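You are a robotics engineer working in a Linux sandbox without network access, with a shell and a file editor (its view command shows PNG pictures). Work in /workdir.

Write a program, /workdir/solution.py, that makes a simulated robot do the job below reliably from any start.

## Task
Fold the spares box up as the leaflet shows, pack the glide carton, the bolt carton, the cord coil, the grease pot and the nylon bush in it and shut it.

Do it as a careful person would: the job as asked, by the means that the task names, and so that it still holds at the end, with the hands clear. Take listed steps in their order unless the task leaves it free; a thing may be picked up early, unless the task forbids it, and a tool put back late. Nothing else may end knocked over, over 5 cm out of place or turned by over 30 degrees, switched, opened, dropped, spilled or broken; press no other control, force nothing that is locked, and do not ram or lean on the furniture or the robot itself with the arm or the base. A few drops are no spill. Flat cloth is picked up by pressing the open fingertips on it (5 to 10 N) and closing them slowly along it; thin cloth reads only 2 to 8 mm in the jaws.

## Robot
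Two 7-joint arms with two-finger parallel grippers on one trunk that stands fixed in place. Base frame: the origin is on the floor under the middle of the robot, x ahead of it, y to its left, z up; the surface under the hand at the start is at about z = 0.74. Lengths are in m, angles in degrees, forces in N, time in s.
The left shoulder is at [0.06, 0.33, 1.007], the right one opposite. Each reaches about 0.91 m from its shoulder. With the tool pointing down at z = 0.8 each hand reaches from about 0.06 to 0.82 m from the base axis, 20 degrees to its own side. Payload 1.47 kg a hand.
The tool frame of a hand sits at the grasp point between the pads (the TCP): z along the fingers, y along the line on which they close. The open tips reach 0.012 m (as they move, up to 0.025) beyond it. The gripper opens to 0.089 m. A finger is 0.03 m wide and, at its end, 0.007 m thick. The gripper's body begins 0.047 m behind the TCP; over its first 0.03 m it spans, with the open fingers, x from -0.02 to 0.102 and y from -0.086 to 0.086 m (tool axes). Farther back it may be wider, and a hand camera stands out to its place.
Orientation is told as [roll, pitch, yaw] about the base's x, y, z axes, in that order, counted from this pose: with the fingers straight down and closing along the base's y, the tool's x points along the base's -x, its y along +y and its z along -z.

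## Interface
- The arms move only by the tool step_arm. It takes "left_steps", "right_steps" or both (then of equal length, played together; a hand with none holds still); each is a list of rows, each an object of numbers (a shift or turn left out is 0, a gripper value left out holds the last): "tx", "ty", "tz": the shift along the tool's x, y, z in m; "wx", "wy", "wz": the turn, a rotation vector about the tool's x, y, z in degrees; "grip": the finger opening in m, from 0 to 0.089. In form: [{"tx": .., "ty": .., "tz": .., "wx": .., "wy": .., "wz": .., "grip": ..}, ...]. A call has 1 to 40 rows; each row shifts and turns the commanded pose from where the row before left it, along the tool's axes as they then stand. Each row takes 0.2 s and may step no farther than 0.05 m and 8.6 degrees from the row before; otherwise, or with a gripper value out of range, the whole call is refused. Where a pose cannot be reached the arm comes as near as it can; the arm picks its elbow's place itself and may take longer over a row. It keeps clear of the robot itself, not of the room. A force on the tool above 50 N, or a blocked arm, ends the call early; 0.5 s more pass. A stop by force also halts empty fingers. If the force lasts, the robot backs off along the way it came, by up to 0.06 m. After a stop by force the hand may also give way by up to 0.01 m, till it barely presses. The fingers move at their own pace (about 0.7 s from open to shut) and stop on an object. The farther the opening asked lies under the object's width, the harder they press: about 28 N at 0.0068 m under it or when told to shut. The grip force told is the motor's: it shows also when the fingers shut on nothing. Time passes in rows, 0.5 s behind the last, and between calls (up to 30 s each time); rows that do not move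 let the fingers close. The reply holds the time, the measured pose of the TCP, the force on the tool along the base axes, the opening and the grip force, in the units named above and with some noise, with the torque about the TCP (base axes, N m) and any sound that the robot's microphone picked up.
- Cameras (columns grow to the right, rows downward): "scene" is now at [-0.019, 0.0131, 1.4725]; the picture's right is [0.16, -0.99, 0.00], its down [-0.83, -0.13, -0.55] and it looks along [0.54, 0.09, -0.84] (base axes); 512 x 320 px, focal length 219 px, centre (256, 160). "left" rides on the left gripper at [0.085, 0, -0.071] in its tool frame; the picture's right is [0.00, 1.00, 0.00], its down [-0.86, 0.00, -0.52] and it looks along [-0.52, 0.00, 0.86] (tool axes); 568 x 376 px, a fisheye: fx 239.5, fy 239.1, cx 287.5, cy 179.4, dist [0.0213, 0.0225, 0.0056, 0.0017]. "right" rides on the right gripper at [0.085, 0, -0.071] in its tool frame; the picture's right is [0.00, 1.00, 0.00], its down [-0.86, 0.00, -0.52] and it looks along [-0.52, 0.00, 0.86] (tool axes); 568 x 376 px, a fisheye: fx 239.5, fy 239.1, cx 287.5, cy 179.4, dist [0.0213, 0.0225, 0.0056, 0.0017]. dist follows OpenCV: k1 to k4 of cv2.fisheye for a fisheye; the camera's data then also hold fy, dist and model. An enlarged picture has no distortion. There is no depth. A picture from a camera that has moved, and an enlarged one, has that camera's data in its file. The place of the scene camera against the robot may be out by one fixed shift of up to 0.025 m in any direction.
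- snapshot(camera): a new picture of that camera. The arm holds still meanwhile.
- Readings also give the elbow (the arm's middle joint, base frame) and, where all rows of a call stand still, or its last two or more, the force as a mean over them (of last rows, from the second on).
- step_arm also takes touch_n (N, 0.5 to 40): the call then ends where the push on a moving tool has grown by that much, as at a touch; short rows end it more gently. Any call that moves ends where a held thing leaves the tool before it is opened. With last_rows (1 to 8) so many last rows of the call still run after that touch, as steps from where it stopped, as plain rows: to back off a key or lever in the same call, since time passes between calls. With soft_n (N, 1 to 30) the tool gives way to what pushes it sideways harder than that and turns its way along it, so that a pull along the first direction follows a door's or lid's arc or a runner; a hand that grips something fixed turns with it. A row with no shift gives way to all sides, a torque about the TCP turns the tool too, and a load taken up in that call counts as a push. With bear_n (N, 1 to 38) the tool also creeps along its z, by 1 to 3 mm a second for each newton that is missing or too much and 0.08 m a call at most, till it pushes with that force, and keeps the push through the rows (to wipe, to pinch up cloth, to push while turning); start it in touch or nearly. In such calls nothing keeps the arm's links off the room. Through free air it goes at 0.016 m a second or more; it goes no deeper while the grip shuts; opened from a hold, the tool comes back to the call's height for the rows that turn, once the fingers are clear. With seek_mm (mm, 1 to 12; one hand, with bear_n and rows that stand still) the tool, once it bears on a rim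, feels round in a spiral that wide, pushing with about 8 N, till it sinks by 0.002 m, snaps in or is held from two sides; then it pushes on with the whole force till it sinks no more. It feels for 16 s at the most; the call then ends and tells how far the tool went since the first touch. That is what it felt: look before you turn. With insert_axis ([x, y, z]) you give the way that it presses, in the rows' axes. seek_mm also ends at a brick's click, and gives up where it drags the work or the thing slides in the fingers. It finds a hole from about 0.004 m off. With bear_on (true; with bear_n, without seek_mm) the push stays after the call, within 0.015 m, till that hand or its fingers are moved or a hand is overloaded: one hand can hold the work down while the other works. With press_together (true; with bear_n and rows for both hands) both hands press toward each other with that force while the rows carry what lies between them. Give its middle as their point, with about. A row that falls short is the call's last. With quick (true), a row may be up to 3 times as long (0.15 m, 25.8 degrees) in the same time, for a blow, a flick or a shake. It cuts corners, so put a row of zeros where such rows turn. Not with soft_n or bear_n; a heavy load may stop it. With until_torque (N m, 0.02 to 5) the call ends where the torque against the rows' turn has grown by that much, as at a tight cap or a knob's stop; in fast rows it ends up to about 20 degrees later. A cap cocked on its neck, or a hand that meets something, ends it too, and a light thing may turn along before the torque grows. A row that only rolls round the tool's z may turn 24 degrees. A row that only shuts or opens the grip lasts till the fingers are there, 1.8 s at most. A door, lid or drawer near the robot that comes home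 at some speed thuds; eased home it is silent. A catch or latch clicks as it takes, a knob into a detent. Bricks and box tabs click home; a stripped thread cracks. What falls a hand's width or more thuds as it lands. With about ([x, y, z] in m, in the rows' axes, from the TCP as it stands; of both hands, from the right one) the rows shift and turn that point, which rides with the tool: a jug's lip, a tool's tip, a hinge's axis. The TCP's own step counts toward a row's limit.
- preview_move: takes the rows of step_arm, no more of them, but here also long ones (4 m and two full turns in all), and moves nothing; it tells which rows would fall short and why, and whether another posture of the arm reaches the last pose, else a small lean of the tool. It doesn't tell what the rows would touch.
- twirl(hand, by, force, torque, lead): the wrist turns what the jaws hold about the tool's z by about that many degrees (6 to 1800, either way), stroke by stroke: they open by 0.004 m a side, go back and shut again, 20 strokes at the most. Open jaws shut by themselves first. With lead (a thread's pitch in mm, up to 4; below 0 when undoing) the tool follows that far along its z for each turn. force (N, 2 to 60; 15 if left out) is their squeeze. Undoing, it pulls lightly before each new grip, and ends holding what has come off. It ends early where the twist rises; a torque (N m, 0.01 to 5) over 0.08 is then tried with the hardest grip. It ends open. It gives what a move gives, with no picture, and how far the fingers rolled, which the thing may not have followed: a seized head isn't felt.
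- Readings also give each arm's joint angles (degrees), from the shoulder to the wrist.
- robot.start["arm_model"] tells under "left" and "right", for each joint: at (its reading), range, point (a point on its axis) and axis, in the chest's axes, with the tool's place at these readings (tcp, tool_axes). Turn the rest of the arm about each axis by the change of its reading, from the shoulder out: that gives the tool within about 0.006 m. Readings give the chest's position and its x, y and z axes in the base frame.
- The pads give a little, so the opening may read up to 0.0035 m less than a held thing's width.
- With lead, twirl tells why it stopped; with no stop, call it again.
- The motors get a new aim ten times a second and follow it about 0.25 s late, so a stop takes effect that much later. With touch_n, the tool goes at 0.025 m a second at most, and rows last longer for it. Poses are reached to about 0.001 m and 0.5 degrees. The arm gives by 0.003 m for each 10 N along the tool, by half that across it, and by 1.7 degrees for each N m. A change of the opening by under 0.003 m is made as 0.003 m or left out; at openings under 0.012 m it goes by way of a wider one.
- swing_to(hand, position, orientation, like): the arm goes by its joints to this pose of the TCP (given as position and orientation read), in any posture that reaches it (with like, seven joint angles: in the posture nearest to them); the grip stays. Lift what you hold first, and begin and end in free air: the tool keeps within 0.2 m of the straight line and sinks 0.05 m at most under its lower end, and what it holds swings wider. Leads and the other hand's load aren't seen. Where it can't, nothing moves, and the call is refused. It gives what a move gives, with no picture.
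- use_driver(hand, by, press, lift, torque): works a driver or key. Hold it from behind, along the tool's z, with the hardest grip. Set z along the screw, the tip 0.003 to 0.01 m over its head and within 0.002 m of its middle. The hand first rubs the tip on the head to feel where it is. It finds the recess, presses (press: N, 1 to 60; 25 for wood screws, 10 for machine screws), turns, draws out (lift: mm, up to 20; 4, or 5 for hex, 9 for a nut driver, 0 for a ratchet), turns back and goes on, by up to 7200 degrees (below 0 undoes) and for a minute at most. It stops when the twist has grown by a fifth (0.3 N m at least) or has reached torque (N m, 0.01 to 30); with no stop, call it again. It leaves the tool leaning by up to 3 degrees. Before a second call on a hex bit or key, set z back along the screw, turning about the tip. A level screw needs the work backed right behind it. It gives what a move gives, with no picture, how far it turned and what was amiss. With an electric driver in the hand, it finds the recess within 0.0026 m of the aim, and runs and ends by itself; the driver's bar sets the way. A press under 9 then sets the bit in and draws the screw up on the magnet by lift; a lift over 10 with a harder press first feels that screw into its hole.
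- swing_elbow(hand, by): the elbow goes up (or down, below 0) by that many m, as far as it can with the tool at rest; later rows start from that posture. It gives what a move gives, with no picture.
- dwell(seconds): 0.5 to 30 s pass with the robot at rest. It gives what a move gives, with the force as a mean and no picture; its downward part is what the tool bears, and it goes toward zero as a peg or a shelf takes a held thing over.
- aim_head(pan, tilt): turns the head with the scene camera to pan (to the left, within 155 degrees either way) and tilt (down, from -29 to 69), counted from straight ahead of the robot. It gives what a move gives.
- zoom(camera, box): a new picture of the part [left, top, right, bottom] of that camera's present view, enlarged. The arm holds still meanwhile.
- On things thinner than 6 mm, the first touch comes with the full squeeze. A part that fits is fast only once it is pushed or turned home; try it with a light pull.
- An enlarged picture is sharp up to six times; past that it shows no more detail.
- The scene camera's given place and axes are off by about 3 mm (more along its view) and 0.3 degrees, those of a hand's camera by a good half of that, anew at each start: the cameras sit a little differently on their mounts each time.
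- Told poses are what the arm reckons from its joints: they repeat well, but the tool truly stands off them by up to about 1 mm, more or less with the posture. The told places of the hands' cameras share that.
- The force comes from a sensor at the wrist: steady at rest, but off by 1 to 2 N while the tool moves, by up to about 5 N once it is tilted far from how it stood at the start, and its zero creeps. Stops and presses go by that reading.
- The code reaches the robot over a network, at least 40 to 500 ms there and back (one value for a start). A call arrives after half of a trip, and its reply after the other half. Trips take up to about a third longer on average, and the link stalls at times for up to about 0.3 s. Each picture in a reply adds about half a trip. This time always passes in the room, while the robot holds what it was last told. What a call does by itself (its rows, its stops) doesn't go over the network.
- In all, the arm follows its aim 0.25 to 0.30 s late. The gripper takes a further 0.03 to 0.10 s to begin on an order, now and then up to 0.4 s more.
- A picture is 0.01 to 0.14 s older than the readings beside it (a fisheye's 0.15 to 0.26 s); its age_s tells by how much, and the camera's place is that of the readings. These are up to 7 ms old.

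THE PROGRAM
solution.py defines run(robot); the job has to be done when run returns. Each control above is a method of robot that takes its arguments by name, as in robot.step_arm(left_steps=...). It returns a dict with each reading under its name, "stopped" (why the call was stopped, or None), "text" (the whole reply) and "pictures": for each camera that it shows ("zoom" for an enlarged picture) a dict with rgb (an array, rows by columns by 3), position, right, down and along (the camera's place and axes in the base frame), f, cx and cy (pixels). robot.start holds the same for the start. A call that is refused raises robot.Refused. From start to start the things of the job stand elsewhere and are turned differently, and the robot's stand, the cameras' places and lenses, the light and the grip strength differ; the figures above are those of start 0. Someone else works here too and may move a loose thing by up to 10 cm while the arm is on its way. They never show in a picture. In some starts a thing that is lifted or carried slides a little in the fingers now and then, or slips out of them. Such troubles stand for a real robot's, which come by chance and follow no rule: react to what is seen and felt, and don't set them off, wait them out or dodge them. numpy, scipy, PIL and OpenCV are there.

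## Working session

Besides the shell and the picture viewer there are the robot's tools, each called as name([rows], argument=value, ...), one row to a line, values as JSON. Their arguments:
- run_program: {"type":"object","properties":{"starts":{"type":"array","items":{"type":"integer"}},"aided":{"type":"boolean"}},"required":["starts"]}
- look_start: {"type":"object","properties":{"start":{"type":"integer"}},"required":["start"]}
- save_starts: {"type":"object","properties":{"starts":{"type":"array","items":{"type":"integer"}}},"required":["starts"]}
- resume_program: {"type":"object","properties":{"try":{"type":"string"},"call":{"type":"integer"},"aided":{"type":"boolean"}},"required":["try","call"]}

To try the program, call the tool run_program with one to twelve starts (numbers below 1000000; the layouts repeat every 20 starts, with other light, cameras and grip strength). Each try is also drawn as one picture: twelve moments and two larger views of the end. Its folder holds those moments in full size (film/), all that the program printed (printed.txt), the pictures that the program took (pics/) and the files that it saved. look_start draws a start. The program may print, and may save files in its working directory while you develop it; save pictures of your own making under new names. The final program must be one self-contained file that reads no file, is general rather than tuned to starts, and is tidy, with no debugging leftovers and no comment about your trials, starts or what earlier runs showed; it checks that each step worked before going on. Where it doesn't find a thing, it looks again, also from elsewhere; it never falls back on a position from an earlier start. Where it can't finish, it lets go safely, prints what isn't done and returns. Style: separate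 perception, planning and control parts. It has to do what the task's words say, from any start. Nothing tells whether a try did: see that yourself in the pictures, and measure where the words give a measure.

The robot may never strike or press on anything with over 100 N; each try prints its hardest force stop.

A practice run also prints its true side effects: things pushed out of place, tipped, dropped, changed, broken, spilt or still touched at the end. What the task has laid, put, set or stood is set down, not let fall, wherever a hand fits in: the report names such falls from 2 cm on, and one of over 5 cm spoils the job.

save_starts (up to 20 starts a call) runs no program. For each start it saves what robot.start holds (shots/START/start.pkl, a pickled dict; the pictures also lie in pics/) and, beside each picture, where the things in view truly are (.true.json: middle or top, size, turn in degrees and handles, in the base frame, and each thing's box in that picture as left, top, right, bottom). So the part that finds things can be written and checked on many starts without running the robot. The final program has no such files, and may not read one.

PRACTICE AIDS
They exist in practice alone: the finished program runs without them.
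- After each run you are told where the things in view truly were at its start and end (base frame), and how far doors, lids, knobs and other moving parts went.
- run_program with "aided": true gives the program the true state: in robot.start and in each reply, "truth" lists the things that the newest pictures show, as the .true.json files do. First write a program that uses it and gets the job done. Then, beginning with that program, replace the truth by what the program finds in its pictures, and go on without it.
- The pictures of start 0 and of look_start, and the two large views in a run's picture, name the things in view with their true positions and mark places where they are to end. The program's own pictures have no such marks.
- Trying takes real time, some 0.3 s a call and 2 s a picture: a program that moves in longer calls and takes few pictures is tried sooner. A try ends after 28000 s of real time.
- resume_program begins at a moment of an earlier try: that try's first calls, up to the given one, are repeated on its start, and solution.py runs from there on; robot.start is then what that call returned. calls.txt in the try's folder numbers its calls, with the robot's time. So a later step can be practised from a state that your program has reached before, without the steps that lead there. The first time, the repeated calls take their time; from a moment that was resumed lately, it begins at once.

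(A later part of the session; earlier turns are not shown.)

View /workdir/runs/002_start0/film.png

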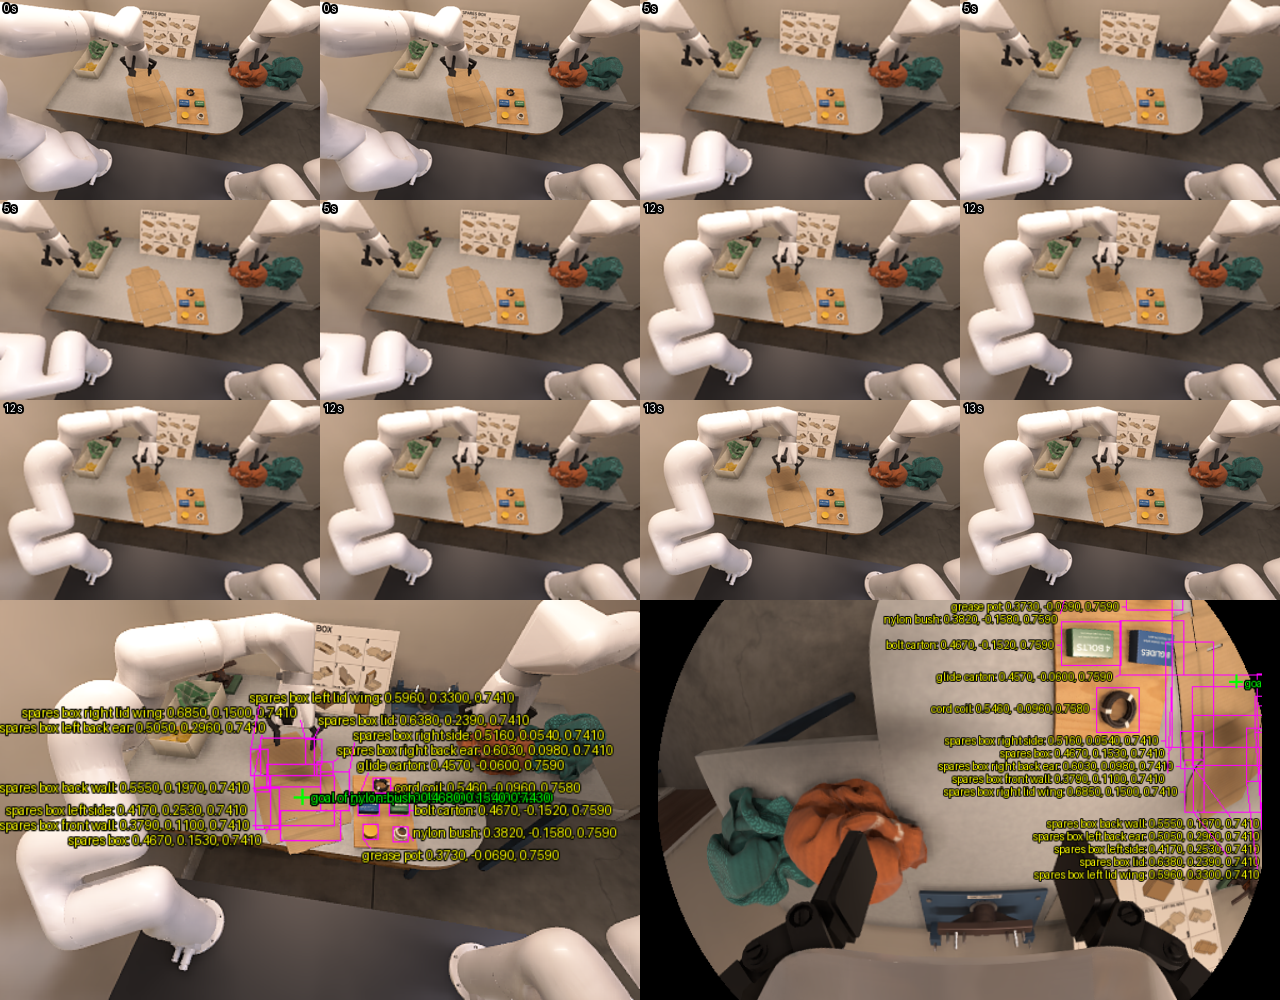

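```bash
cd /workdir; python3 -c "
from PIL import Image
d='runs/002_start0/pics/'
im=Image.new('RGB',(1536,1440))
for i,n in enumerate([3,4,5,6,7,8]):
    im.paste(Image.open(d+f'00{n}_zoom.png').resize((768,480),Image.LANCZOS),((i%2)*768,(i//2)*480))
im.save('pics/leaf.png')
im=Image.new('RGB',(1704,1136))
im.paste(Image.open(d+'013_zoom.png').resize((1136,1136),Image.LANCZOS),(0,0))
im.paste(Image.open(d+'012_left.png'),(1136,0))
im.paste(Image.open(d+'016_left.png'),(1136,376))
im.save('pics/leaf2.png')
"
```

```text
(no output)
```

View /workdir/pics/leaf.png

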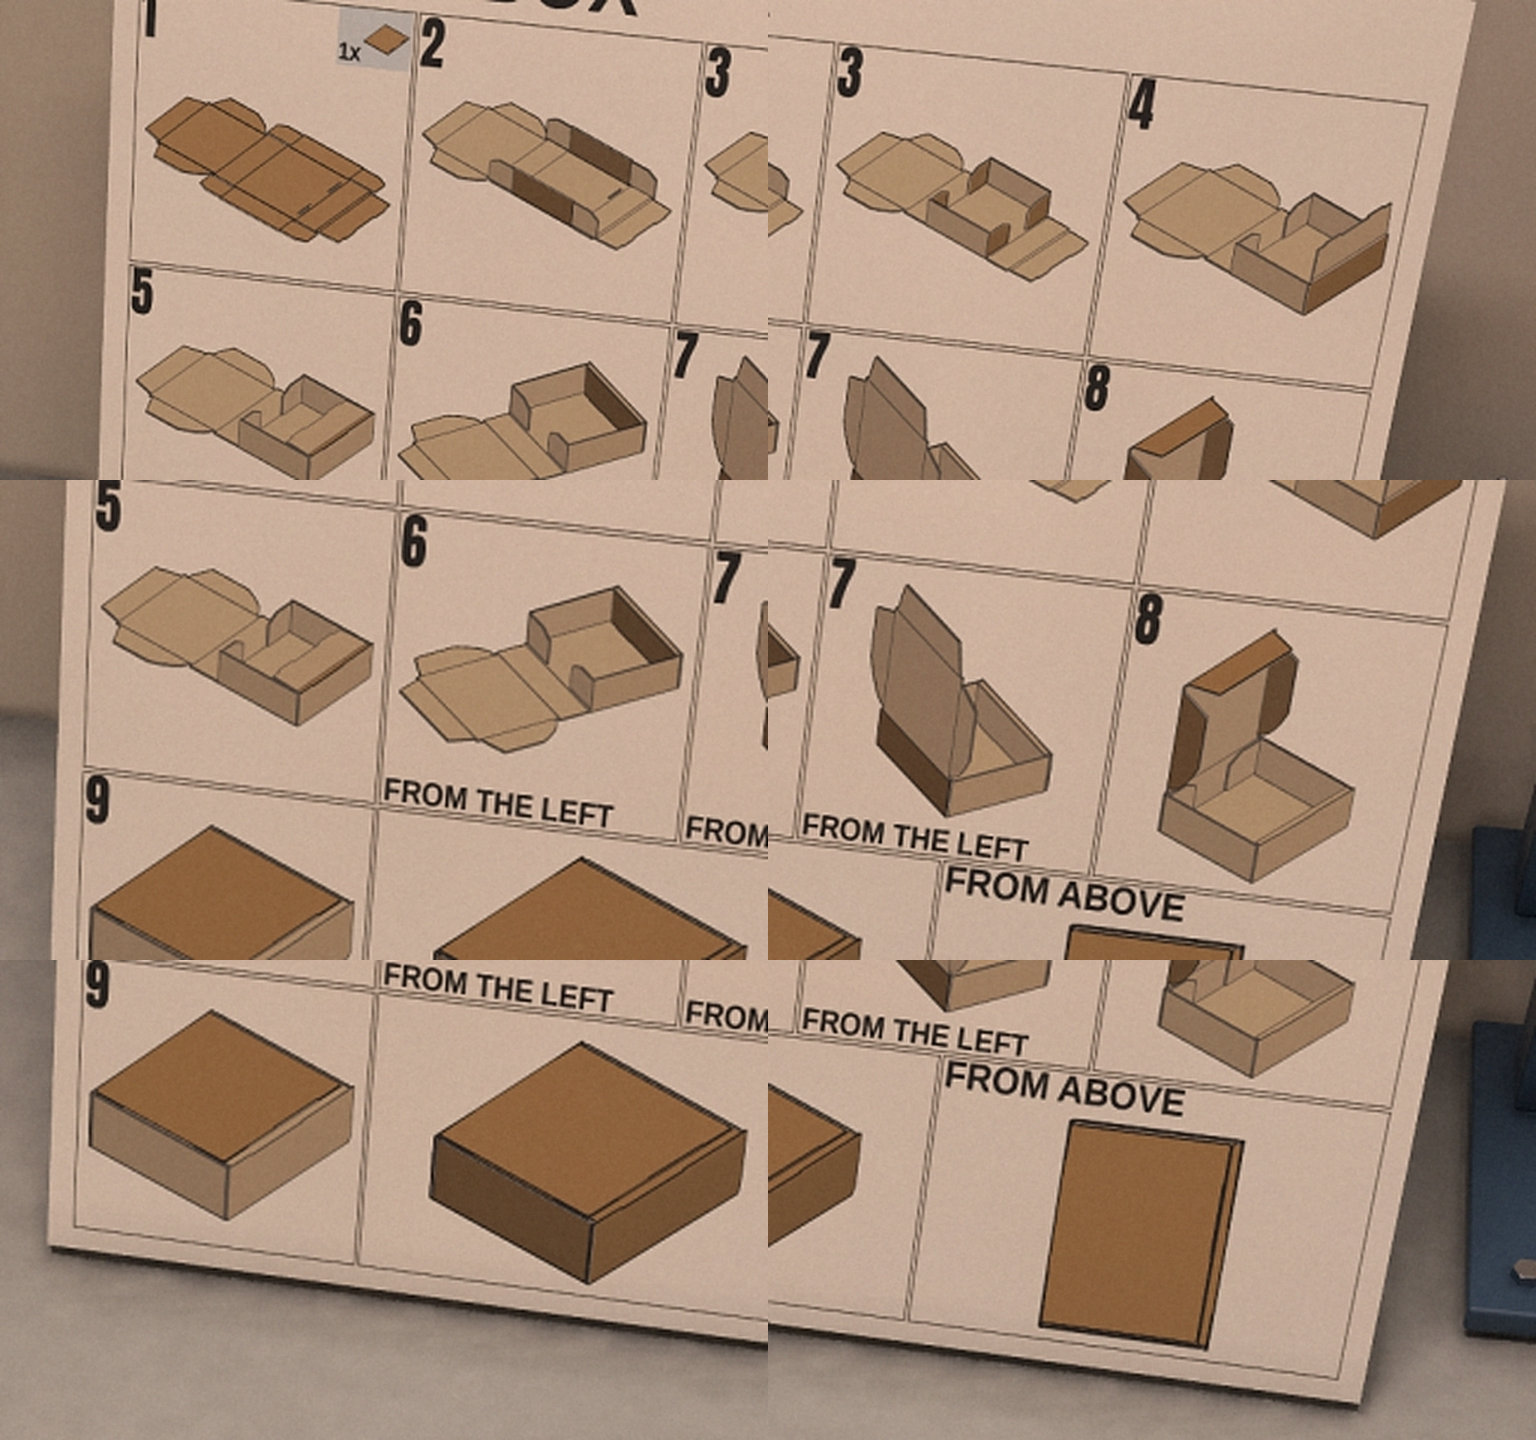

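View /workdir/pics/leaf2.png

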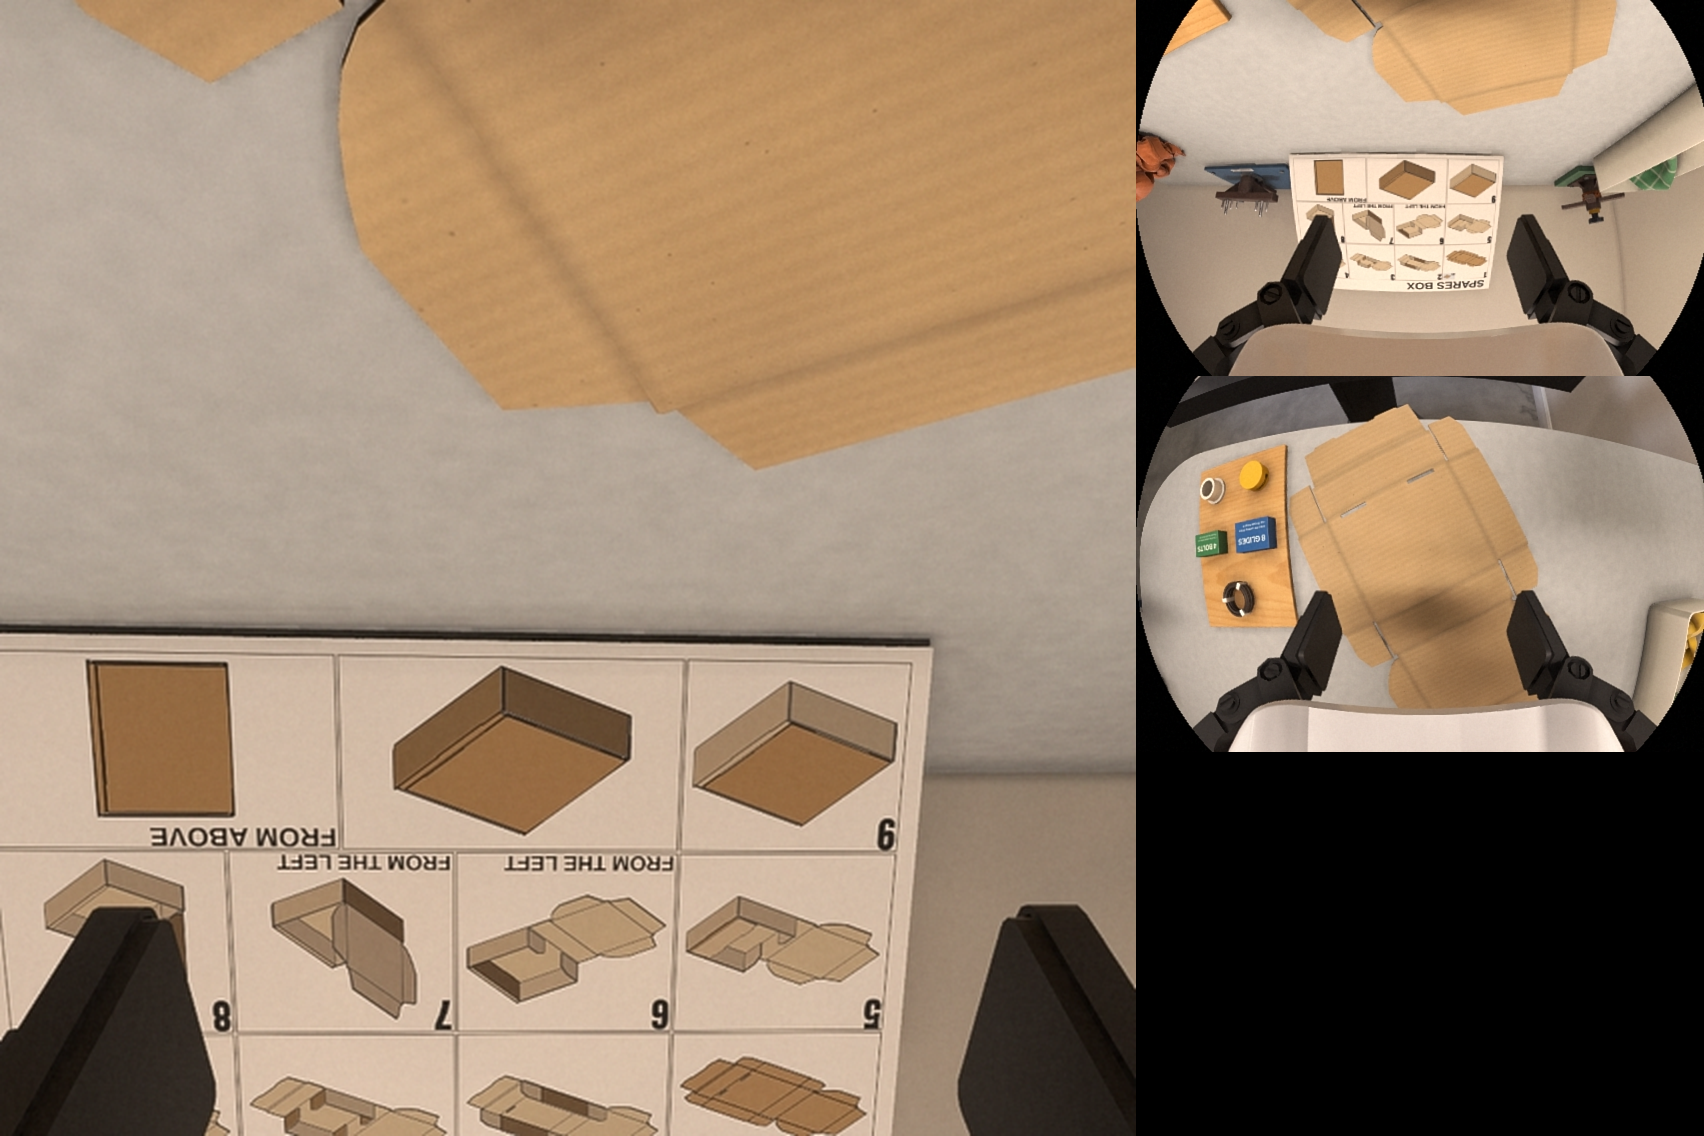

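```bash
mkdir -p /workdir/dev; cd /workdir; cat > dev/lib0.py <<'EOF'
import numpy as np, pickle, json
from scipy.spatial.transform import Rotation as Rot
from PIL import Image
R0=np.diag([-1.,1,-1])
def E(r,p,y): return Rot.from_euler('xyz',[r,p,y],degrees=True).as_matrix()@R0
def pose(r,h):
    return np.array(r[h+'_position']), E(*r[h+'_orientation'])
def rows(p0,Ra,p1,Rb,grip=None,step=0.04,turn=8):
    rv=Rot.from_matrix(Ra.T@Rb).as_rotvec()
    n=int(max(1,np.ceil(np.linalg.norm(p1-p0)/step),np.ceil(np.degrees(np.linalg.norm(rv))/turn)))
    out=[]
    for i in range(n):
        R=Ra@Rot.from_rotvec(rv*i/n).as_matrix()
        t=R.T@(p1-p0)/n; w=np.degrees(rv/n)
        d=dict(tx=t[0],ty=t[1],tz=t[2],wx=w[0],wy=w[1],wz=w[2])
        if grip is not None: d['grip']=grip
        out.append({k:float(v) for k,v in d.items()})
    return out
EOF
cat dev/lib0.py > solution.py; cat >> solution.py <<'EOF'
def run(robot):
    r=robot.start
    def go(h,p,R,grip=None):
        nonlocal r
        p0,Ra=pose(r,h)
        r=robot.step_arm(**{h+'_steps':rows(p0,Ra,np.array(p),R,grip)})
    T={}
    pics=[]
    def keep(z):
        for t in z.get('truth',[]): T[t['name']]=t
        pics.extend(z['pictures'].values())
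    keep(r)
    b=T['spares box']; a=np.radians(b['yaw']+90)
    u=np.array([np.cos(a),np.sin(a),0]); v=np.array([-np.sin(a),np.cos(a),0])
    c=np.array(b['centre'])
    R=E(0,31,np.degrees(a))
    for du,dv in ((-0.1,0.06),(-0.1,-0.06),(0.06,-0.06),(0.06,0.06),(0.2,0.05),(0.2,-0.05)):
        cam=c+u*du+v*dv+[0,0,0.2]
        go('left',cam-R@np.array([0.085,0,-0.071]),R)
        keep(robot.zoom(camera='left',box=[187,79,387,279]))
    go('left',[0.45,0.45,0.95],E(0,0,0))
    keep(robot.snapshot(camera='scene'))
    # look at the right hand's fingers with the left camera
    go('right',[0.5,-0.03,0.95],E(0,0,0),0.0)
    Rl=np.array([[0,0,0],[0,0,0],[0,0,0.]])
    keep(robot.zoom(camera='scene',box=[240,60,330,160]))
    keep(robot.snapshot(camera='right'))
    go('right',[0.5,-0.03,0.95],E(0,0,90),0.0)
    keep(robot.zoom(camera='scene',box=[240,60,330,160]))
    pickle.dump((T,pics),open('geo.pkl','wb'))
    for t in T.values(): print(t)
EOF
```

```text
(no output)
```

run_program(starts=[3], aided=true)

```text
start 3: the program ran to its end; ended at 24 s after 19 calls; force stops 0; side effects: none; picture: runs/003_start3/film.png
truly, at the start (base frame, m): spares box middle [0.476, 0.17, 0.741], turned -92.0 degrees; glide carton middle [0.482, -0.054, 0.759], turned -95.0 degrees; spares box inside top [0.478, 0.17, 0.743], turned -92.0 degrees; bolt carton middle [0.474, -0.147, 0.759], turned -95.0 degrees; cord coil middle [0.562, -0.106, 0.758], turned -95.0 degrees; grease pot middle [0.397, -0.047, 0.759], turned -95.0 degrees; nylon bush middle [0.389, -0.136, 0.759], turned -95.0 degrees; spares box front wall middle [0.378, 0.174, 0.741], turned to -0.0 degrees (shut 90.0, open 0.0); spares box wall top middle [0.351, 0.175, 0.741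], turned to -0.0 degrees (shut 90.0, open 0.0); spares box inner wall middle [0.324, 0.175, 0.741], turned to 0.0 degrees (shut 90.0, open 0.0); spares box right side middle [0.472, 0.06, 0.741], turned to 0.0 degrees (shut 90.0, open 0.0); spares box right front ear middle [0.373, 0.063, 0.741], turned to -0.0 degrees (shut 90.0, open 0.0); spares box left side middle [0.48, 0.281, 0.741], turned to 0.0 degrees (shut 90.0, open 0.0); spares board middle [0.478, -0.099, 0.744], turned -95.0 degrees; spares box left front ear middle [0.38, 0.284, 0.741], turned to -0.0 degrees (shut 90.0, open 0.0); orange t-shirt middle [0.757, -0.479, 0.784], its own corners (two of the hem, then the upper outer ends) [[0.764, -0.573, 0.743], [0.738, -0.468, 0.742], [0.883, -0.559, 0.752], [0.697, -0.547, 0.741]], the middle of its top edge [0.788, -0.369, 0.744], 12% lying open
truly, at the end (base frame, m): spares box middle [0.476, 0.17, 0.741], turned -92.0 degrees; glide carton middle [0.482, -0.054, 0.759], turned -95.0 degrees; spares box inside top [0.478, 0.17, 0.743], turned -92.0 degrees; bolt carton middle [0.474, -0.147, 0.759], turned -95.0 degrees; cord coil middle [0.562, -0.106, 0.758], turned -95.0 degrees; grease pot middle [0.397, -0.047, 0.759], turned -95.0 degrees; nylon bush middle [0.389, -0.136, 0.759], turned -95.0 degrees; spares board middle [0.478, -0.099, 0.744], turned -95.0 degrees; spares box right side middle [0.472, 0.06, 0.741], turned to 0.0 degrees (shut 90.0, open 0.0); spares box right back ear middle [0.57, 0.057, 0.741], turned to 0.0 degrees (shut 90.0, open 0.0); spares box right front ear middle [0.373, 0.063, 0.741], turned to -0.0 degrees (shut 90.0, open 0.0); spares box left side middle [0.48, 0.281, 0.741], turned to 0.0 degrees (shut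 90.0, open 0.0); spares box left front ear middle [0.38, 0.284, 0.741], turned to -0.0 degrees (shut 90.0, open 0.0); spares box right lid wing middle [0.667, 0.064, 0.741], turned to 0.0 degrees (shut 90.0, open 0.0); spares box back wall middle [0.574, 0.167, 0.741], turned to -0.0 degrees (shut 90.0, open 0.0); spares box left back ear middle [0.578, 0.277, 0.741], turned to 0.0 degrees (shut 90.0, open 0.0)
truly, parts that move: spares box front wall turns from 90 (shut) to 0 (open) degrees: -0 at the start, -0 to -0 on the way, -0 at the end; spares box wall top turns from 90 (shut) to 0 (open) degrees: -0 at the start, -0 to -0 on the way, -0 at the end; spares box inner wall turns from 90 (shut) to 0 (open) degrees: 0 at the start, 0 to 0 on the way, 0 at the end; spares box right side turns from 90 (shut) to 0 (open) degrees: 0 at the start, 0 to 0 on the way, 0 at the end; spares box right front ear turns from 90 (shut) to 0 (open) degrees: -0 at the start, -0 to -0 on the way, -0 at the end; spares box left side turns from 90 (shut) to 0 (open) degrees: 0 at the start, 0 to 0 on the way, 0 at the end; spares box left front ear turns from 90 (shut) to 0 (open) degrees: -0 at the start, -0 to -0 on the way, -0 at the end; spares box left back ear turns from 90 (shut) to 0 (open) degrees: 0 at the start, 0 to 0 on the way, 0 at the end
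hut_open': [90.0, 0.0]}
{'name': 'spares board', 'centre': [0.478, -0.099, 0.744], 'size': [0.18, 0.26, 0.009], 'yaw': -95.0, 'tilt': 0, 'foot_top_z': [0.74, 0.749]}
{'name': 'spares box left front ear', 'centre': [0.38, 0.284, 0.741], 'handles': [[0.357, 0.275, 0.741]], 'moves': 'turns', 'axis': [0.03, 1.0, 0.0], 'pivot': [0.409, 0.284, 0.741], 'now': -0.0, 'shut_open': [90.0, 0.0]}
{'name': 'orange t-shirt', 'centre': [0.757, -0.479, 0.784], 'corners': [[0.681, -0.416, 0.801], [0.686, -0.568, 0.743], [0.902, -0.544, 0.747], [0.828, -0.37, 0.75]], 'top_z': 0.884, 'own_corners': [[0.764, -0.573, 0.743], [0.738, -0.468, 0.742], [0.883, -0.559, 0.752], [0.697, -0.547, 0.741]], 'lies_open': 0.12, 'neck': [0.788, -0.369, 0.744]}
{'name': 'spares box left back ear', 'centre': [0.578, 0.277, 0.741], 'handles': [[0.598, 0.267, 0.741]], 'moves': 'turns', 'axis': [-0.03, -1.0, 0.0], 'pivot': [0.551, 0.279, 0.741], 'now': 0.0, 'shut_open': [90.0, 0.0]}
{'name': 'spares box back wall', 'centre': [0.574, 0.167, 0.741], 'moves': 'turns', 'axis': [-0.03, -1.0, 0.0], 'pivot': [0.55, 0.168, 0.741], 'now': -0.0, 'shut_open': [90.0, 0.0]}
{'name': 'spares box right back ear', 'centre': [0.57, 0.057, 0.741], 'handles': [[0.591, 0.06, 0.741]], 'moves': 'turns', 'axis': [-0.03, -1.0, 0.0], 'pivot': [0.543, 0.057, 0.741], 'now': 0.0, 'shut_open': [90.0, 0.0]}
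{'name': 'spares box right lid wing', 'centre': [0.667, 0.064, 0.741], 'handles': [[0.678, 0.049, 0.741]], 'moves': 'turns', 'axis': [-1.0, 0.03, 0.0], 'pivot': [0.665, 0.082, 0.741], 'now': 0.0, 'shut_open': [90.0, 0.0]}
{'name': 'spares box lid', 'centre': [0.667, 0.164, 0.741], 'moves': 'turns', 'axis': [-0.03, -1.0, 0.0], 'pivot': [0.598, 0.166, 0.741], 'now': 0.0, 'shut_open': [90.0, 0.0]}
{'name': 'spares box left lid wing', 'centre': [0.674, 0.264, 0.741], 'handles': [[0.685, 0.277, 0.741]], 'moves': 'turns', 'axis': [1.0, -0.03, 0.0], 'pivot': [0.67, 0.246, 0.741], 'now': 0.0, 'shut_open': [90.0, 0.0]}
{'name': 'spares box lid flap', 'centre': [0.756, 0.161, 0.741], 'handles': [[0.768, 0.161, 0.741]], 'moves': 'turns', 'axis': [-0.03, -1.0, 0.0], 'pivot': [0.736, 0.162, 0.741], 'now': 0.0, 'shut_open': [90.0, 0.0]}
{'name': 'yellow duster', 'centre': [0.628, 0.628, 0.765], 'corners': [[0.573, 0.566, 0.779], [0.68, 0.583, 0.769], [0.732, 0.667, 0.745], [0.573, 0.695, 0.801]], 'top_z': 0.82, 'own_corners': [[0.732, 0.667, 0.745], [0.68, 0.583, 0.769], [0.573, 0.566, 0.779], [0.573, 0.695, 0.801]], 'lies_open': 0.21}
```

```bash
cd /workdir; ls runs/003_start3 runs/003_start3/pics | tr '\n' ' '; cat > dev/rect.py <<'EOF'
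import numpy as np, cv2, pickle
def project(pic,P):
    d=P-pic['position']
    x=d@pic['right'];y=d@pic['down'];z=d@pic['along']
    if pic.get('model')=='fisheye':
        r=np.hypot(x,y); th=np.arctan2(r,z); k=pic['dist']
        td=th*(1+k[0]*th**2+k[1]*th**4+k[2]*th**6+k[3]*th**8)
        s=td/np.maximum(r,1e-9)
        return np.stack([pic['cx']+pic['f']*x*s,pic['cy']+pic['fy']*y*s],-1)
    z=np.maximum(z,1e-6)
    return np.stack([pic['cx']+pic['f']*x/z,pic['cy']+pic.get('fy',pic['f'])*y/z],-1)
def rectify(pic,c,a,ur,vr,res,z):
    u=np.array([np.cos(a),np.sin(a),0]); v=np.array([-np.sin(a),np.cos(a),0])
    U,V=np.meshgrid(np.arange(ur[0],ur[1],res),np.arange(vr[1],vr[0],-res))
    P=np.array([c[0],c[1],z])+U[...,None]*u+V[...,None]*v
    px=project(pic,P).astype(np.float32)
    im=cv2.remap(pic['rgb'],px[...,0],px[...,1],cv2.INTER_CUBIC)
    h,w=pic['rgb'].shape[:2]
    return im,px
EOF
python3 - <<'EOF'
import sys; sys.path.insert(0,'/workdir/dev')
from rect import *
from PIL import Image, ImageDraw
T,pics=pickle.load(open('/workdir/runs/003_start3/geo.pkl','rb'))
c=np.array(T['spares box']['centre']); 
pf=np.array(T['spares box inner wall']['pivot']); pb=np.array(T['spares box lid flap']['pivot'])
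a=np.arctan2(*(pb-pf)[1::-1]); print(np.degrees(a))
u=np.array([np.cos(a),np.sin(a),0]); v=np.array([-np.sin(a),np.cos(a),0])
for n,t in T.items():
    if 'box' in n and 'pivot' in t:
        f=lambda p:np.round([(np.array(p)-c)@u*1000,(np.array(p)-c)@v*1000],1)
        print(n,'c',f(t['centre']),'piv',f(t['pivot']),[f(h) for h in t.get('handles',[])])
res=0.0003
best=None
for p in pics[3:9]:
    im,px=rectify(p,c,a,(-0.2,0.32),(-0.15,0.15),res,0.743)
    d=np.abs(px-[284,284]).max(-1)
    if best is None: best=d;out=im
    else:
        m=d<best; out[m]=im[m]; best=np.minimum(best,d)
im=Image.fromarray(out); dr=ImageDraw.Draw(im)
for U in range(-200,320,20):
    x=(U/1000+0.2)/res; dr.line([x,0,x,15],fill='blue'); dr.text((x+2,15),str(U),fill='blue')
for V in range(-140,150,20):
    y=(0.15-V/1000)/res; dr.line([0,y,15,y],fill='blue'); dr.text((16,y),str(V),fill='blue')
im.save('/workdir/pics/blank.png'); np.save('/workdir/dev/blank.npy',out)
EOF
```

```text
runs/003_start3: calls.txt film film.png geo.pkl pics printed.txt solution.py  runs/003_start3/pics: 000_left.json 000_left.png 000_right.json 000_right.png 000_scene.json 000_scene.png 002_zoom.json 002_zoom.png 004_zoom.json 004_zoom.png 007_zoom.json 007_zoom.png 009_zoom.json 009_zoom.png 012_zoom.json 012_zoom.png 014_zoom.json 014_zoom.png 017_scene.json 017_scene.png 019_zoom.json 019_zoom.png 020_right.json 020_right.png 023_zoom.json 023_zoom.png -1.9140566339184963
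spares box front wall c [-98.1   0.7] piv [-74.1   0.5] []
spares box wall top c [-125.1    0.8] piv [-1.221e+02 -1.000e-01] []
spares box inner wall c [-1.521e+02 -1.000e-01] piv [-129.1    0.7] [array([-168.1,    0.4])]
spares box right side c [  -0.3 -110.1] piv [ -0.1 -86.1] []
spares box right front ear c [ -99.4 -110.4] piv [ -70.4 -110.4] [array([-122.5, -106.2])]
spares box left side c [  0.3 111.1] piv [ 0.1 87.1] []
spares box left front ear c [-99.8 110.7] piv [-70.8 111.7] [array([-122.4,  101. ])]
spares box left back ear c [ 98.4 110.3] piv [ 71.3 111.4] [array([118.7, 101. ])]
spares box back wall c [98.   0.3] piv [74.   0.5] []
spares box right back ear c [  97.7 -109.8] piv [  70.7 -110.7] [array([ 118.6, -106.1])]
spares box right lid wing c [194.4 -99.6] piv [191.8 -81.6] [array([ 205.9, -114.2])]
spares box lid c [191.1   0.4] piv [1.221e+02 1.000e-01] []
spares box left lid wing c [194.7 100.6] piv [191.4  82.4] [array([205.3, 113.9])]
spares box lid flap c [280.1   0.4] piv [260.1   0.7] [array([292.1,   0.8])]
```

View /workdir/pics/blank.png

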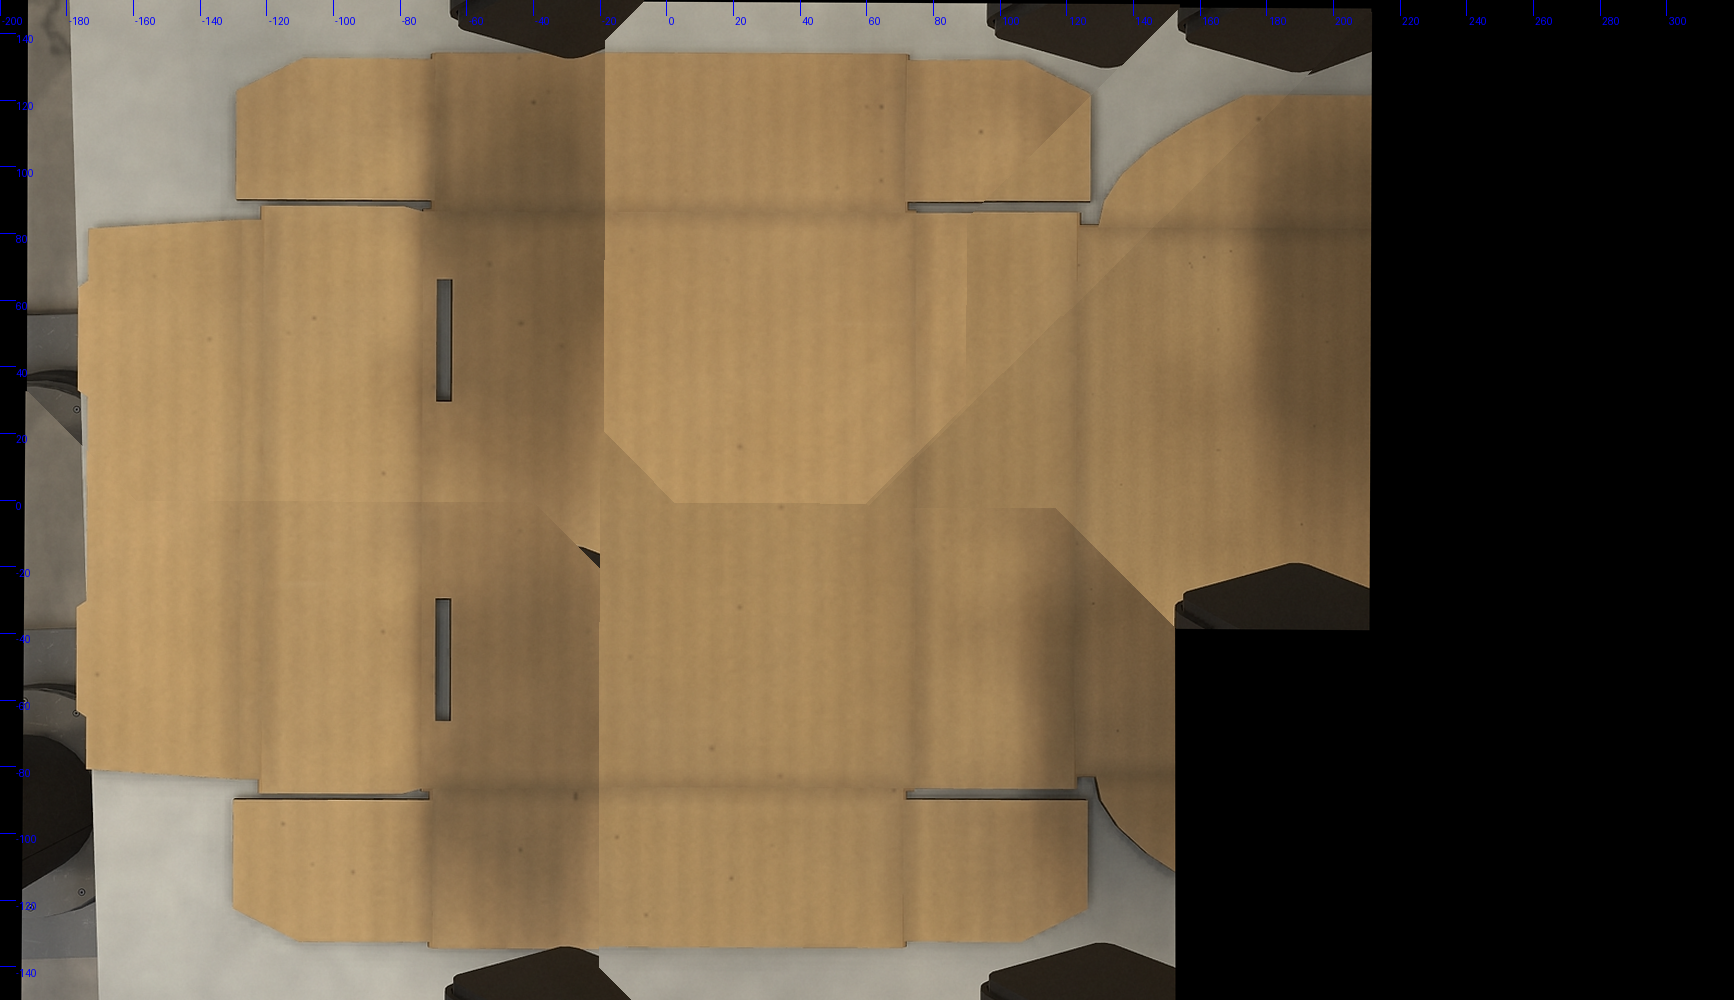

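```bash
cd /workdir; cat dev/lib0.py > solution.py; cat >> solution.py <<'EOF'
import sys
def run(robot):
    r=robot.start
    def go(h,p,R,grip=None):
        nonlocal r
        p0,Ra=pose(r,h)
        r=robot.step_arm(**{h+'_steps':rows(p0,Ra,np.array(p),R,grip)+[{}]*3})
        print(h,r[h+'_position'],r[h+'_orientation'],r[h+'_grip_width'],r['stopped'])
    pics=[]
    def keep(z,tag):
        for p in z['pictures'].values(): pics.append((tag,p,{k:v for k,v in r.items() if k.startswith(('left','right'))}))
    def zoom_at(cam,P,half,tag):
        pic=robot.snapshot(camera=cam)['pictures'][cam]
        keep({'pictures':{cam:pic}},tag+'_full')
        d=np.array(P)-pic['position']; x,y,z=d@pic['right'],d@pic['down'],d@pic['along']
        rr=np.hypot(x,y); s=np.arctan2(rr,z)/rr
        cx,cy=pic['cx']+pic['f']*x*s,pic['cy']+pic['f']*y*s
        keep(robot.zoom(camera=cam,box=[int(cx-half),int(cy-half),int(cx+half),int(cy+half)]),tag)
    # lid part
    go('left',[0.70,0.165,0.87],E(0,10,0))
    zoom_at('left',[0.70,0.165,0.743],130,'lid')
    go('left',[0.68,0.165,0.85],E(0,-10,0))
    zoom_at('left',[0.72,0.165,0.743],130,'lid2')
    # left camera looks level toward -y
    Rl=E(0,0,0); Rl=Rot.from_euler('z',-90,degrees=True).as_matrix()@E(0,-59,0)
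    cam=np.array([0.5,0.2,0.93])
    go('left',cam-Rl@np.array([0.085,0,-0.071]),Rl)
    for yaw in (0,90):
        for g in (0.0,0.04,0.089):
            go('right',[0.5,-0.08,0.93],E(0,0,yaw),g)
            if g==0: zoom_at('left',[0.5,-0.08,1.0],130,f'y{yaw}wide')
            zoom_at('left',[0.5,-0.08,0.945],42 if g==0 else 75,f'y{yaw}g{g}')
    pickle.dump(pics,open('geo.pkl','wb'))
EOF
```

```text
(no output)
```

run_program(starts=[3])

```text
start 3: the program crashed; ended at 13 s after 10 calls; force stops 0; side effects: none; picture: runs/004_start3/film.png
truly, at the start (base frame, m): spares box middle [0.476, 0.17, 0.741], turned -92.0 degrees; glide carton middle [0.482, -0.054, 0.759], turned -95.0 degrees; spares box inside top [0.478, 0.17, 0.743], turned -92.0 degrees; bolt carton middle [0.474, -0.147, 0.759], turned -95.0 degrees; cord coil middle [0.562, -0.106, 0.758], turned -95.0 degrees; grease pot middle [0.397, -0.047, 0.759], turned -95.0 degrees; nylon bush middle [0.389, -0.136, 0.759], turned -95.0 degrees; spares box front wall middle [0.378, 0.174, 0.741], turned to -0.0 degrees (shut 90.0, open 0.0); spares box wall top middle [0.351, 0.175, 0.741], turned to -0.0 degrees (shut 90.0, open 0.0); spares box inner wall middle [0.324, 0.175, 0.741], turned to 0.0 degrees (shut 90.0, open 0.0); spares box right side middle [0.472, 0.06, 0.741], turned to 0.0 degrees (shut 90.0, open 0.0); spares box right front ear middle [0.373, 0.063, 0.741], turned to -0.0 degrees (shut 90.0, open 0.0); spares box left side middle [0.48, 0.281, 0.741], turned to 0.0 degrees (shut 90.0, open 0.0); spares board middle [0.478, -0.099, 0.744], turned -95.0 degrees; spares box left front ear middle [0.38, 0.284, 0.741], turned to -0.0 degrees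 (shut 90.0, open 0.0); orange t-shirt middle [0.757, -0.479, 0.784], its own corners (two of the hem, then the upper outer ends) [[0.764, -0.573, 0.743], [0.738, -0.468, 0.742], [0.883, -0.559, 0.752], [0.697, -0.547, 0.741]], the middle of its top edge [0.788, -0.369, 0.744], 12% lying open
truly, at the end (base frame, m): spares box middle [0.476, 0.17, 0.741], turned -92.0 degrees; glide carton middle [0.482, -0.054, 0.759], turned -95.0 degrees; spares box inside top [0.478, 0.17, 0.743], turned -92.0 degrees; bolt carton middle [0.474, -0.147, 0.759], turned -95.0 degrees; cord coil middle [0.562, -0.106, 0.758], turned -95.0 degrees; grease pot middle [0.397, -0.047, 0.759], turned -95.0 degrees; nylon bush middle [0.389, -0.136, 0.759], turned -95.0 degrees; spares board middle [0.478, -0.099, 0.744], turned -95.0 degrees; spares box back wall middle [0.574, 0.167, 0.741], turned to -0.0 degrees (shut 90.0, open 0.0); spares box right back ear middle [0.57, 0.057, 0.741], turned to 0.0 degrees (shut 90.0, open 0.0); spares box lid middle [0.667, 0.164, 0.741], turned to 0.0 degrees (shut 90.0, open 0.0); spares box right side middle [0.472, 0.06, 0.741], turned to 0.0 degrees (shut 90.0, open 0.0); spares box right lid wing middle [0.667, 0.064, 0.741], turned to 0.0 degrees (shut 90.0, open 0.0); spares box left back ear middle [0.578, 0.277, 0.741], turned to 0.0 degrees (shut 90.0, open 0.0); spares box left lid wing middle [0.674, 0.264, 0.741], turned to 0.0 degrees (shut 90.0, open 0.0); spares box left side middle [0.48, 0.281, 0.741], turned to 0.0 degrees (shut 90.0, open 0.0)
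truly, parts that move: spares box front wall turns from 90 (shut) to 0 (open) degrees: -0 at the start, -0 to -0 on the way, -0 at the end; spares box wall top turns from 90 (shut) to 0 (open) degrees: -0 at the start, -0 to -0 on the way, -0 at the end; spares box inner wall turns from 90 (shut) to 0 (open) degrees: 0 at the start, 0 to 0 on the way, 0 at the end; spares box right side turns from 90 (shut) to 0 (open) degrees: 0 at the start, 0 to 0 on the way, 0 at the end; spares box right front ear turns from 90 (shut) to 0 (open) degrees: -0 at the start, -0 to -0 on the way, -0 at the end; spares box left side turns from 90 (shut) to 0 (open) degrees: 0 at the start, 0 to 0 on the way, 0 at the end; spares box left front ear turns from 90 (shut) to 0 (open) degrees: -0 at the start, -0 to -0 on the way, -0 at the end; spares box lid turns from 90 (shut) to 0 (open) degrees: 0 at the start, 0 to 0 on the way, 0 at the end
left [0.6998, 0.1644, 0.8702] [0.2, 9.9, -0.2] 0.0888 None
left [0.6802, 0.1648, 0.85] [0.1, -9.8, 0.0] 0.0888 None
left [0.5658, 0.1212, 0.9238] [-12.7, -41.4, -48.9] 0.0888 None
right [0.5002, -0.0804, 0.9296] [0.1, -0.1, 0.0] 0.0 None
Traceback (most recent call last):
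  File "solution.py", line 49, in run
    if g==0: zoom_at('left',[0.5,-0.08,1.0],130,f'y{yaw}wide')
             ~~~~~~~^^^^^^^^^^^^^^^^^^^^^^^^^^^^^^^^^^^^^^^^^^
  File "solution.py", line 36, in zoom_at
    keep(robot.zoom(camera=cam,box=[int(cx-half),int(cy-half),int(cx+half),int(cy+half)]),tag)
         ~~~~~~~~~~^^^^^^^^^^^^^^^^^^^^^^^^^^^^^^^^^^^^^^^^^^^^^^^^^^^^^^^^^^^^^^^^^^^^^^
Refused: 414 is not a number from 0 to 376
```

```bash
cd /workdir; python3 - <<'EOF'
s=open('solution.py').read()
i=s.index("    # left camera looks level")
s=s[:i]+'''    go('left',[0.5,0.25,0.95],E(0,0,0))
    Rl=Rot.from_euler('z',90,degrees=True).as_matrix()@E(0,-59,0)
    cam=np.array([0.5,-0.2,0.93])
    go('right',[0.5,-0.2,0.95],E(0,0,90))
    go('right',cam-Rl@np.array([0.085,0,-0.071]),Rl)
    for yaw in (0,90):
        for g in (0.0,0.04,0.089):
            go('left',[0.5,0.08,0.93],E(0,0,yaw),g)
            zoom_at('right',[0.5,0.08,0.945],42 if g==0 else 75,f'y{yaw}g{g}')
    go('left',[0.5,0.15,0.84],E(0,0,90),0)
    zoom_at('right',[0.5,0.15,0.97],120,f'wide')
    go('left',[0.5,0.15,0.84],E(0,0,0),0)
    zoom_at('right',[0.5,0.15,0.97],120,f'wide2')
    pickle.dump(pics,open('geo.pkl','wb'))
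'''
s=s.replace("box=[int(cx-half),int(cy-half),int(cx+half),int(cy+half)]","box=[int(cx-half),max(0,int(cy-half)),int(cx+half),min(376,int(cy+half))]")
open('solution.py','w').write(s)
EOF
pip list 2>/dev/null | head -40; which gcc g++ cc
```

```text
which: no gcc in (/usr/local/sbin:/usr/local/bin:/usr/sbin:/usr/bin:/sbin:/bin)
which: no g++ in (/usr/local/sbin:/usr/local/bin:/usr/sbin:/usr/bin:/sbin:/bin)
which: no cc in (/usr/local/sbin:/usr/local/bin:/usr/sbin:/usr/bin:/sbin:/bin)
```

run_program(starts=[3], aided=true)

```text
start 3: the program ran to its end; ended at 39 s after 33 calls; force stops 0; side effects: none; picture: runs/005_start3/film.png
truly, at the start (base frame, m): spares box middle [0.476, 0.17, 0.741], turned -92.0 degrees; glide carton middle [0.482, -0.054, 0.759], turned -95.0 degrees; spares box inside top [0.478, 0.17, 0.743], turned -92.0 degrees; bolt carton middle [0.474, -0.147, 0.759], turned -95.0 degrees; cord coil middle [0.562, -0.106, 0.758], turned -95.0 degrees; grease pot middle [0.397, -0.047, 0.759], turned -95.0 degrees; nylon bush middle [0.389, -0.136, 0.759], turned -95.0 degrees; spares box front wall middle [0.378, 0.174, 0.741], turned to -0.0 degrees (shut 90.0, open 0.0); spares box wall top middle [0.351, 0.175, 0.741], turned to -0.0 degrees (shut 90.0, open 0.0); spares box inner wall middle [0.324, 0.175, 0.741], turned to 0.0 degrees (shut 90.0, open 0.0); spares box right side middle [0.472, 0.06, 0.741], turned to 0.0 degrees (shut 90.0, open 0.0); spares box right front ear middle [0.373, 0.063, 0.741], turned to -0.0 degrees (shut 90.0, open 0.0); spares box left side middle [0.48, 0.281, 0.741], turned to 0.0 degrees (shut 90.0, open 0.0); spares board middle [0.478, -0.099, 0.744], turned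 -95.0 degrees; spares box left front ear middle [0.38, 0.284, 0.741], turned to -0.0 degrees (shut 90.0, open 0.0); orange t-shirt middle [0.757, -0.479, 0.784], its own corners (two of the hem, then the upper outer ends) [[0.764, -0.573, 0.743], [0.738, -0.468, 0.742], [0.883, -0.559, 0.752], [0.697, -0.547, 0.741]], the middle of its top edge [0.788, -0.369, 0.744], 12% lying open
truly, at the end (base frame, m): spares box middle [0.476, 0.17, 0.741], turned -92.0 degrees; glide carton middle [0.482, -0.054, 0.759], turned -95.0 degrees; spares box inside top [0.478, 0.17, 0.743], turned -92.0 degrees; bolt carton middle [0.474, -0.147, 0.759], turned -95.0 degrees; cord coil middle [0.562, -0.106, 0.758], turned -95.0 degrees; grease pot middle [0.397, -0.047, 0.759], turned -95.0 degrees; nylon bush middle [0.389, -0.136, 0.759], turned -95.0 degrees; spares box back wall middle [0.574, 0.167, 0.741], turned to -0.0 degrees (shut 90.0, open 0.0); spares box right side middle [0.472, 0.06, 0.741], turned to 0.0 degrees (shut 90.0, open 0.0); spares box right back ear middle [0.57, 0.057, 0.741], turned to 0.0 degrees (shut 90.0, open 0.0); spares box front wall middle [0.378, 0.174, 0.741], turned to -0.0 degrees (shut 90.0, open 0.0); spares box left side middle [0.48, 0.281, 0.741], turned to 0.0 degrees (shut 90.0, open 0.0); spares box left back ear middle [0.578, 0.277, 0.741], turned to 0.0 degrees (shut 90.0, open 0.0); spares box wall top middle [0.351, 0.175, 0.741], turned to -0.0 degrees (shut 90.0, open 0.0); spares box right front ear middle [0.373, 0.063, 0.741], turned to -0.0 degrees (shut 90.0, open 0.0); spares box lid middle [0.667, 0.164, 0.741], turned to 0.0 degrees (shut 90.0, open 0.0)
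truly, parts that move: spares box front wall turns from 90 (shut) to 0 (open) degrees: -0 at the start, -0 to -0 on the way, -0 at the end; spares box wall top turns from 90 (shut) to 0 (open) degrees: -0 at the start, -0 to -0 on the way, -0 at the end; spares box inner wall turns from 90 (shut) to 0 (open) degrees: 0 at the start, 0 to 0 on the way, 0 at the end; spares box right side turns from 90 (shut) to 0 (open) degrees: 0 at the start, 0 to 0 on the way, 0 at the end; spares box right front ear turns from 90 (shut) to 0 (open) degrees: -0 at the start, -0 to -0 on the way, -0 at the end; spares box left side turns from 90 (shut) to 0 (open) degrees: 0 at the start, 0 to 0 on the way, 0 at the end; spares box left front ear turns from 90 (shut) to 0 (open) degrees: -0 at the start, -0 to -0 on the way, -0 at the end; spares box lid turns from 90 (shut) to 0 (open) degrees: 0 at the start, 0 to 0 on the way, 0 at the end
left [0.7, 0.1645, 0.8699] [0.2, 9.9, 0.2] 0.0888 None
left [0.6796, 0.1653, 0.8501] [-0.1, -10.1, -0.1] 0.0888 None
left [0.5006, 0.2507, 0.9507] [0.1, 0.2, 0.0] 0.0888 None
right [0.5305, -0.2302, 0.96] [-0.1, -0.3, 58.1] 0.0888 None
right [0.5305, -0.229, 0.9602] [0.1, -0.6, 58.1] 0.0888 None
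left [0.4997, 0.08, 0.9304] [-0.3, -0.1, 0.1] 0.0 None
left [0.4998, 0.08, 0.9303] [0.2, -0.1, -0.4] 0.04 None
left [0.5002, 0.0799, 0.9299] [0.2, 0.2, 0.2] 0.0888 None
left [0.5001, 0.08, 0.9299] [0.2, 0.2, 90.0] 0.0 None
left [0.5002, 0.08, 0.9298] [-0.3, 0.2, 90.0] 0.04 None
left [0.5, 0.0802, 0.9299] [-0.1, -0.1, 90.0] 0.0888 None
left [0.4999, 0.1495, 0.8402] [0.0, -0.1, 89.8] 0.0 None
left [0.5004, 0.1495, 0.8402] [-0.1, 0.2, 0.3] 0.0 None
```

```bash
cd /workdir; python3 - <<'EOF'
import sys; sys.path.insert(0,'/workdir/dev')
from rect import *
from PIL import Image, ImageDraw
pics=pickle.load(open('/workdir/runs/005_start3/geo.pkl','rb'))
z=[p for p in pics if not p[0].endswith('full')]
im=Image.new('RGB',(568*3,568*3))
for i,p in enumerate(z[1:10]): im.paste(Image.fromarray(p[1]['rgb']),((i%3)*568,(i//3)*568))
im.save('pics/fing.png')
EOF
```

```text
(no output)
```

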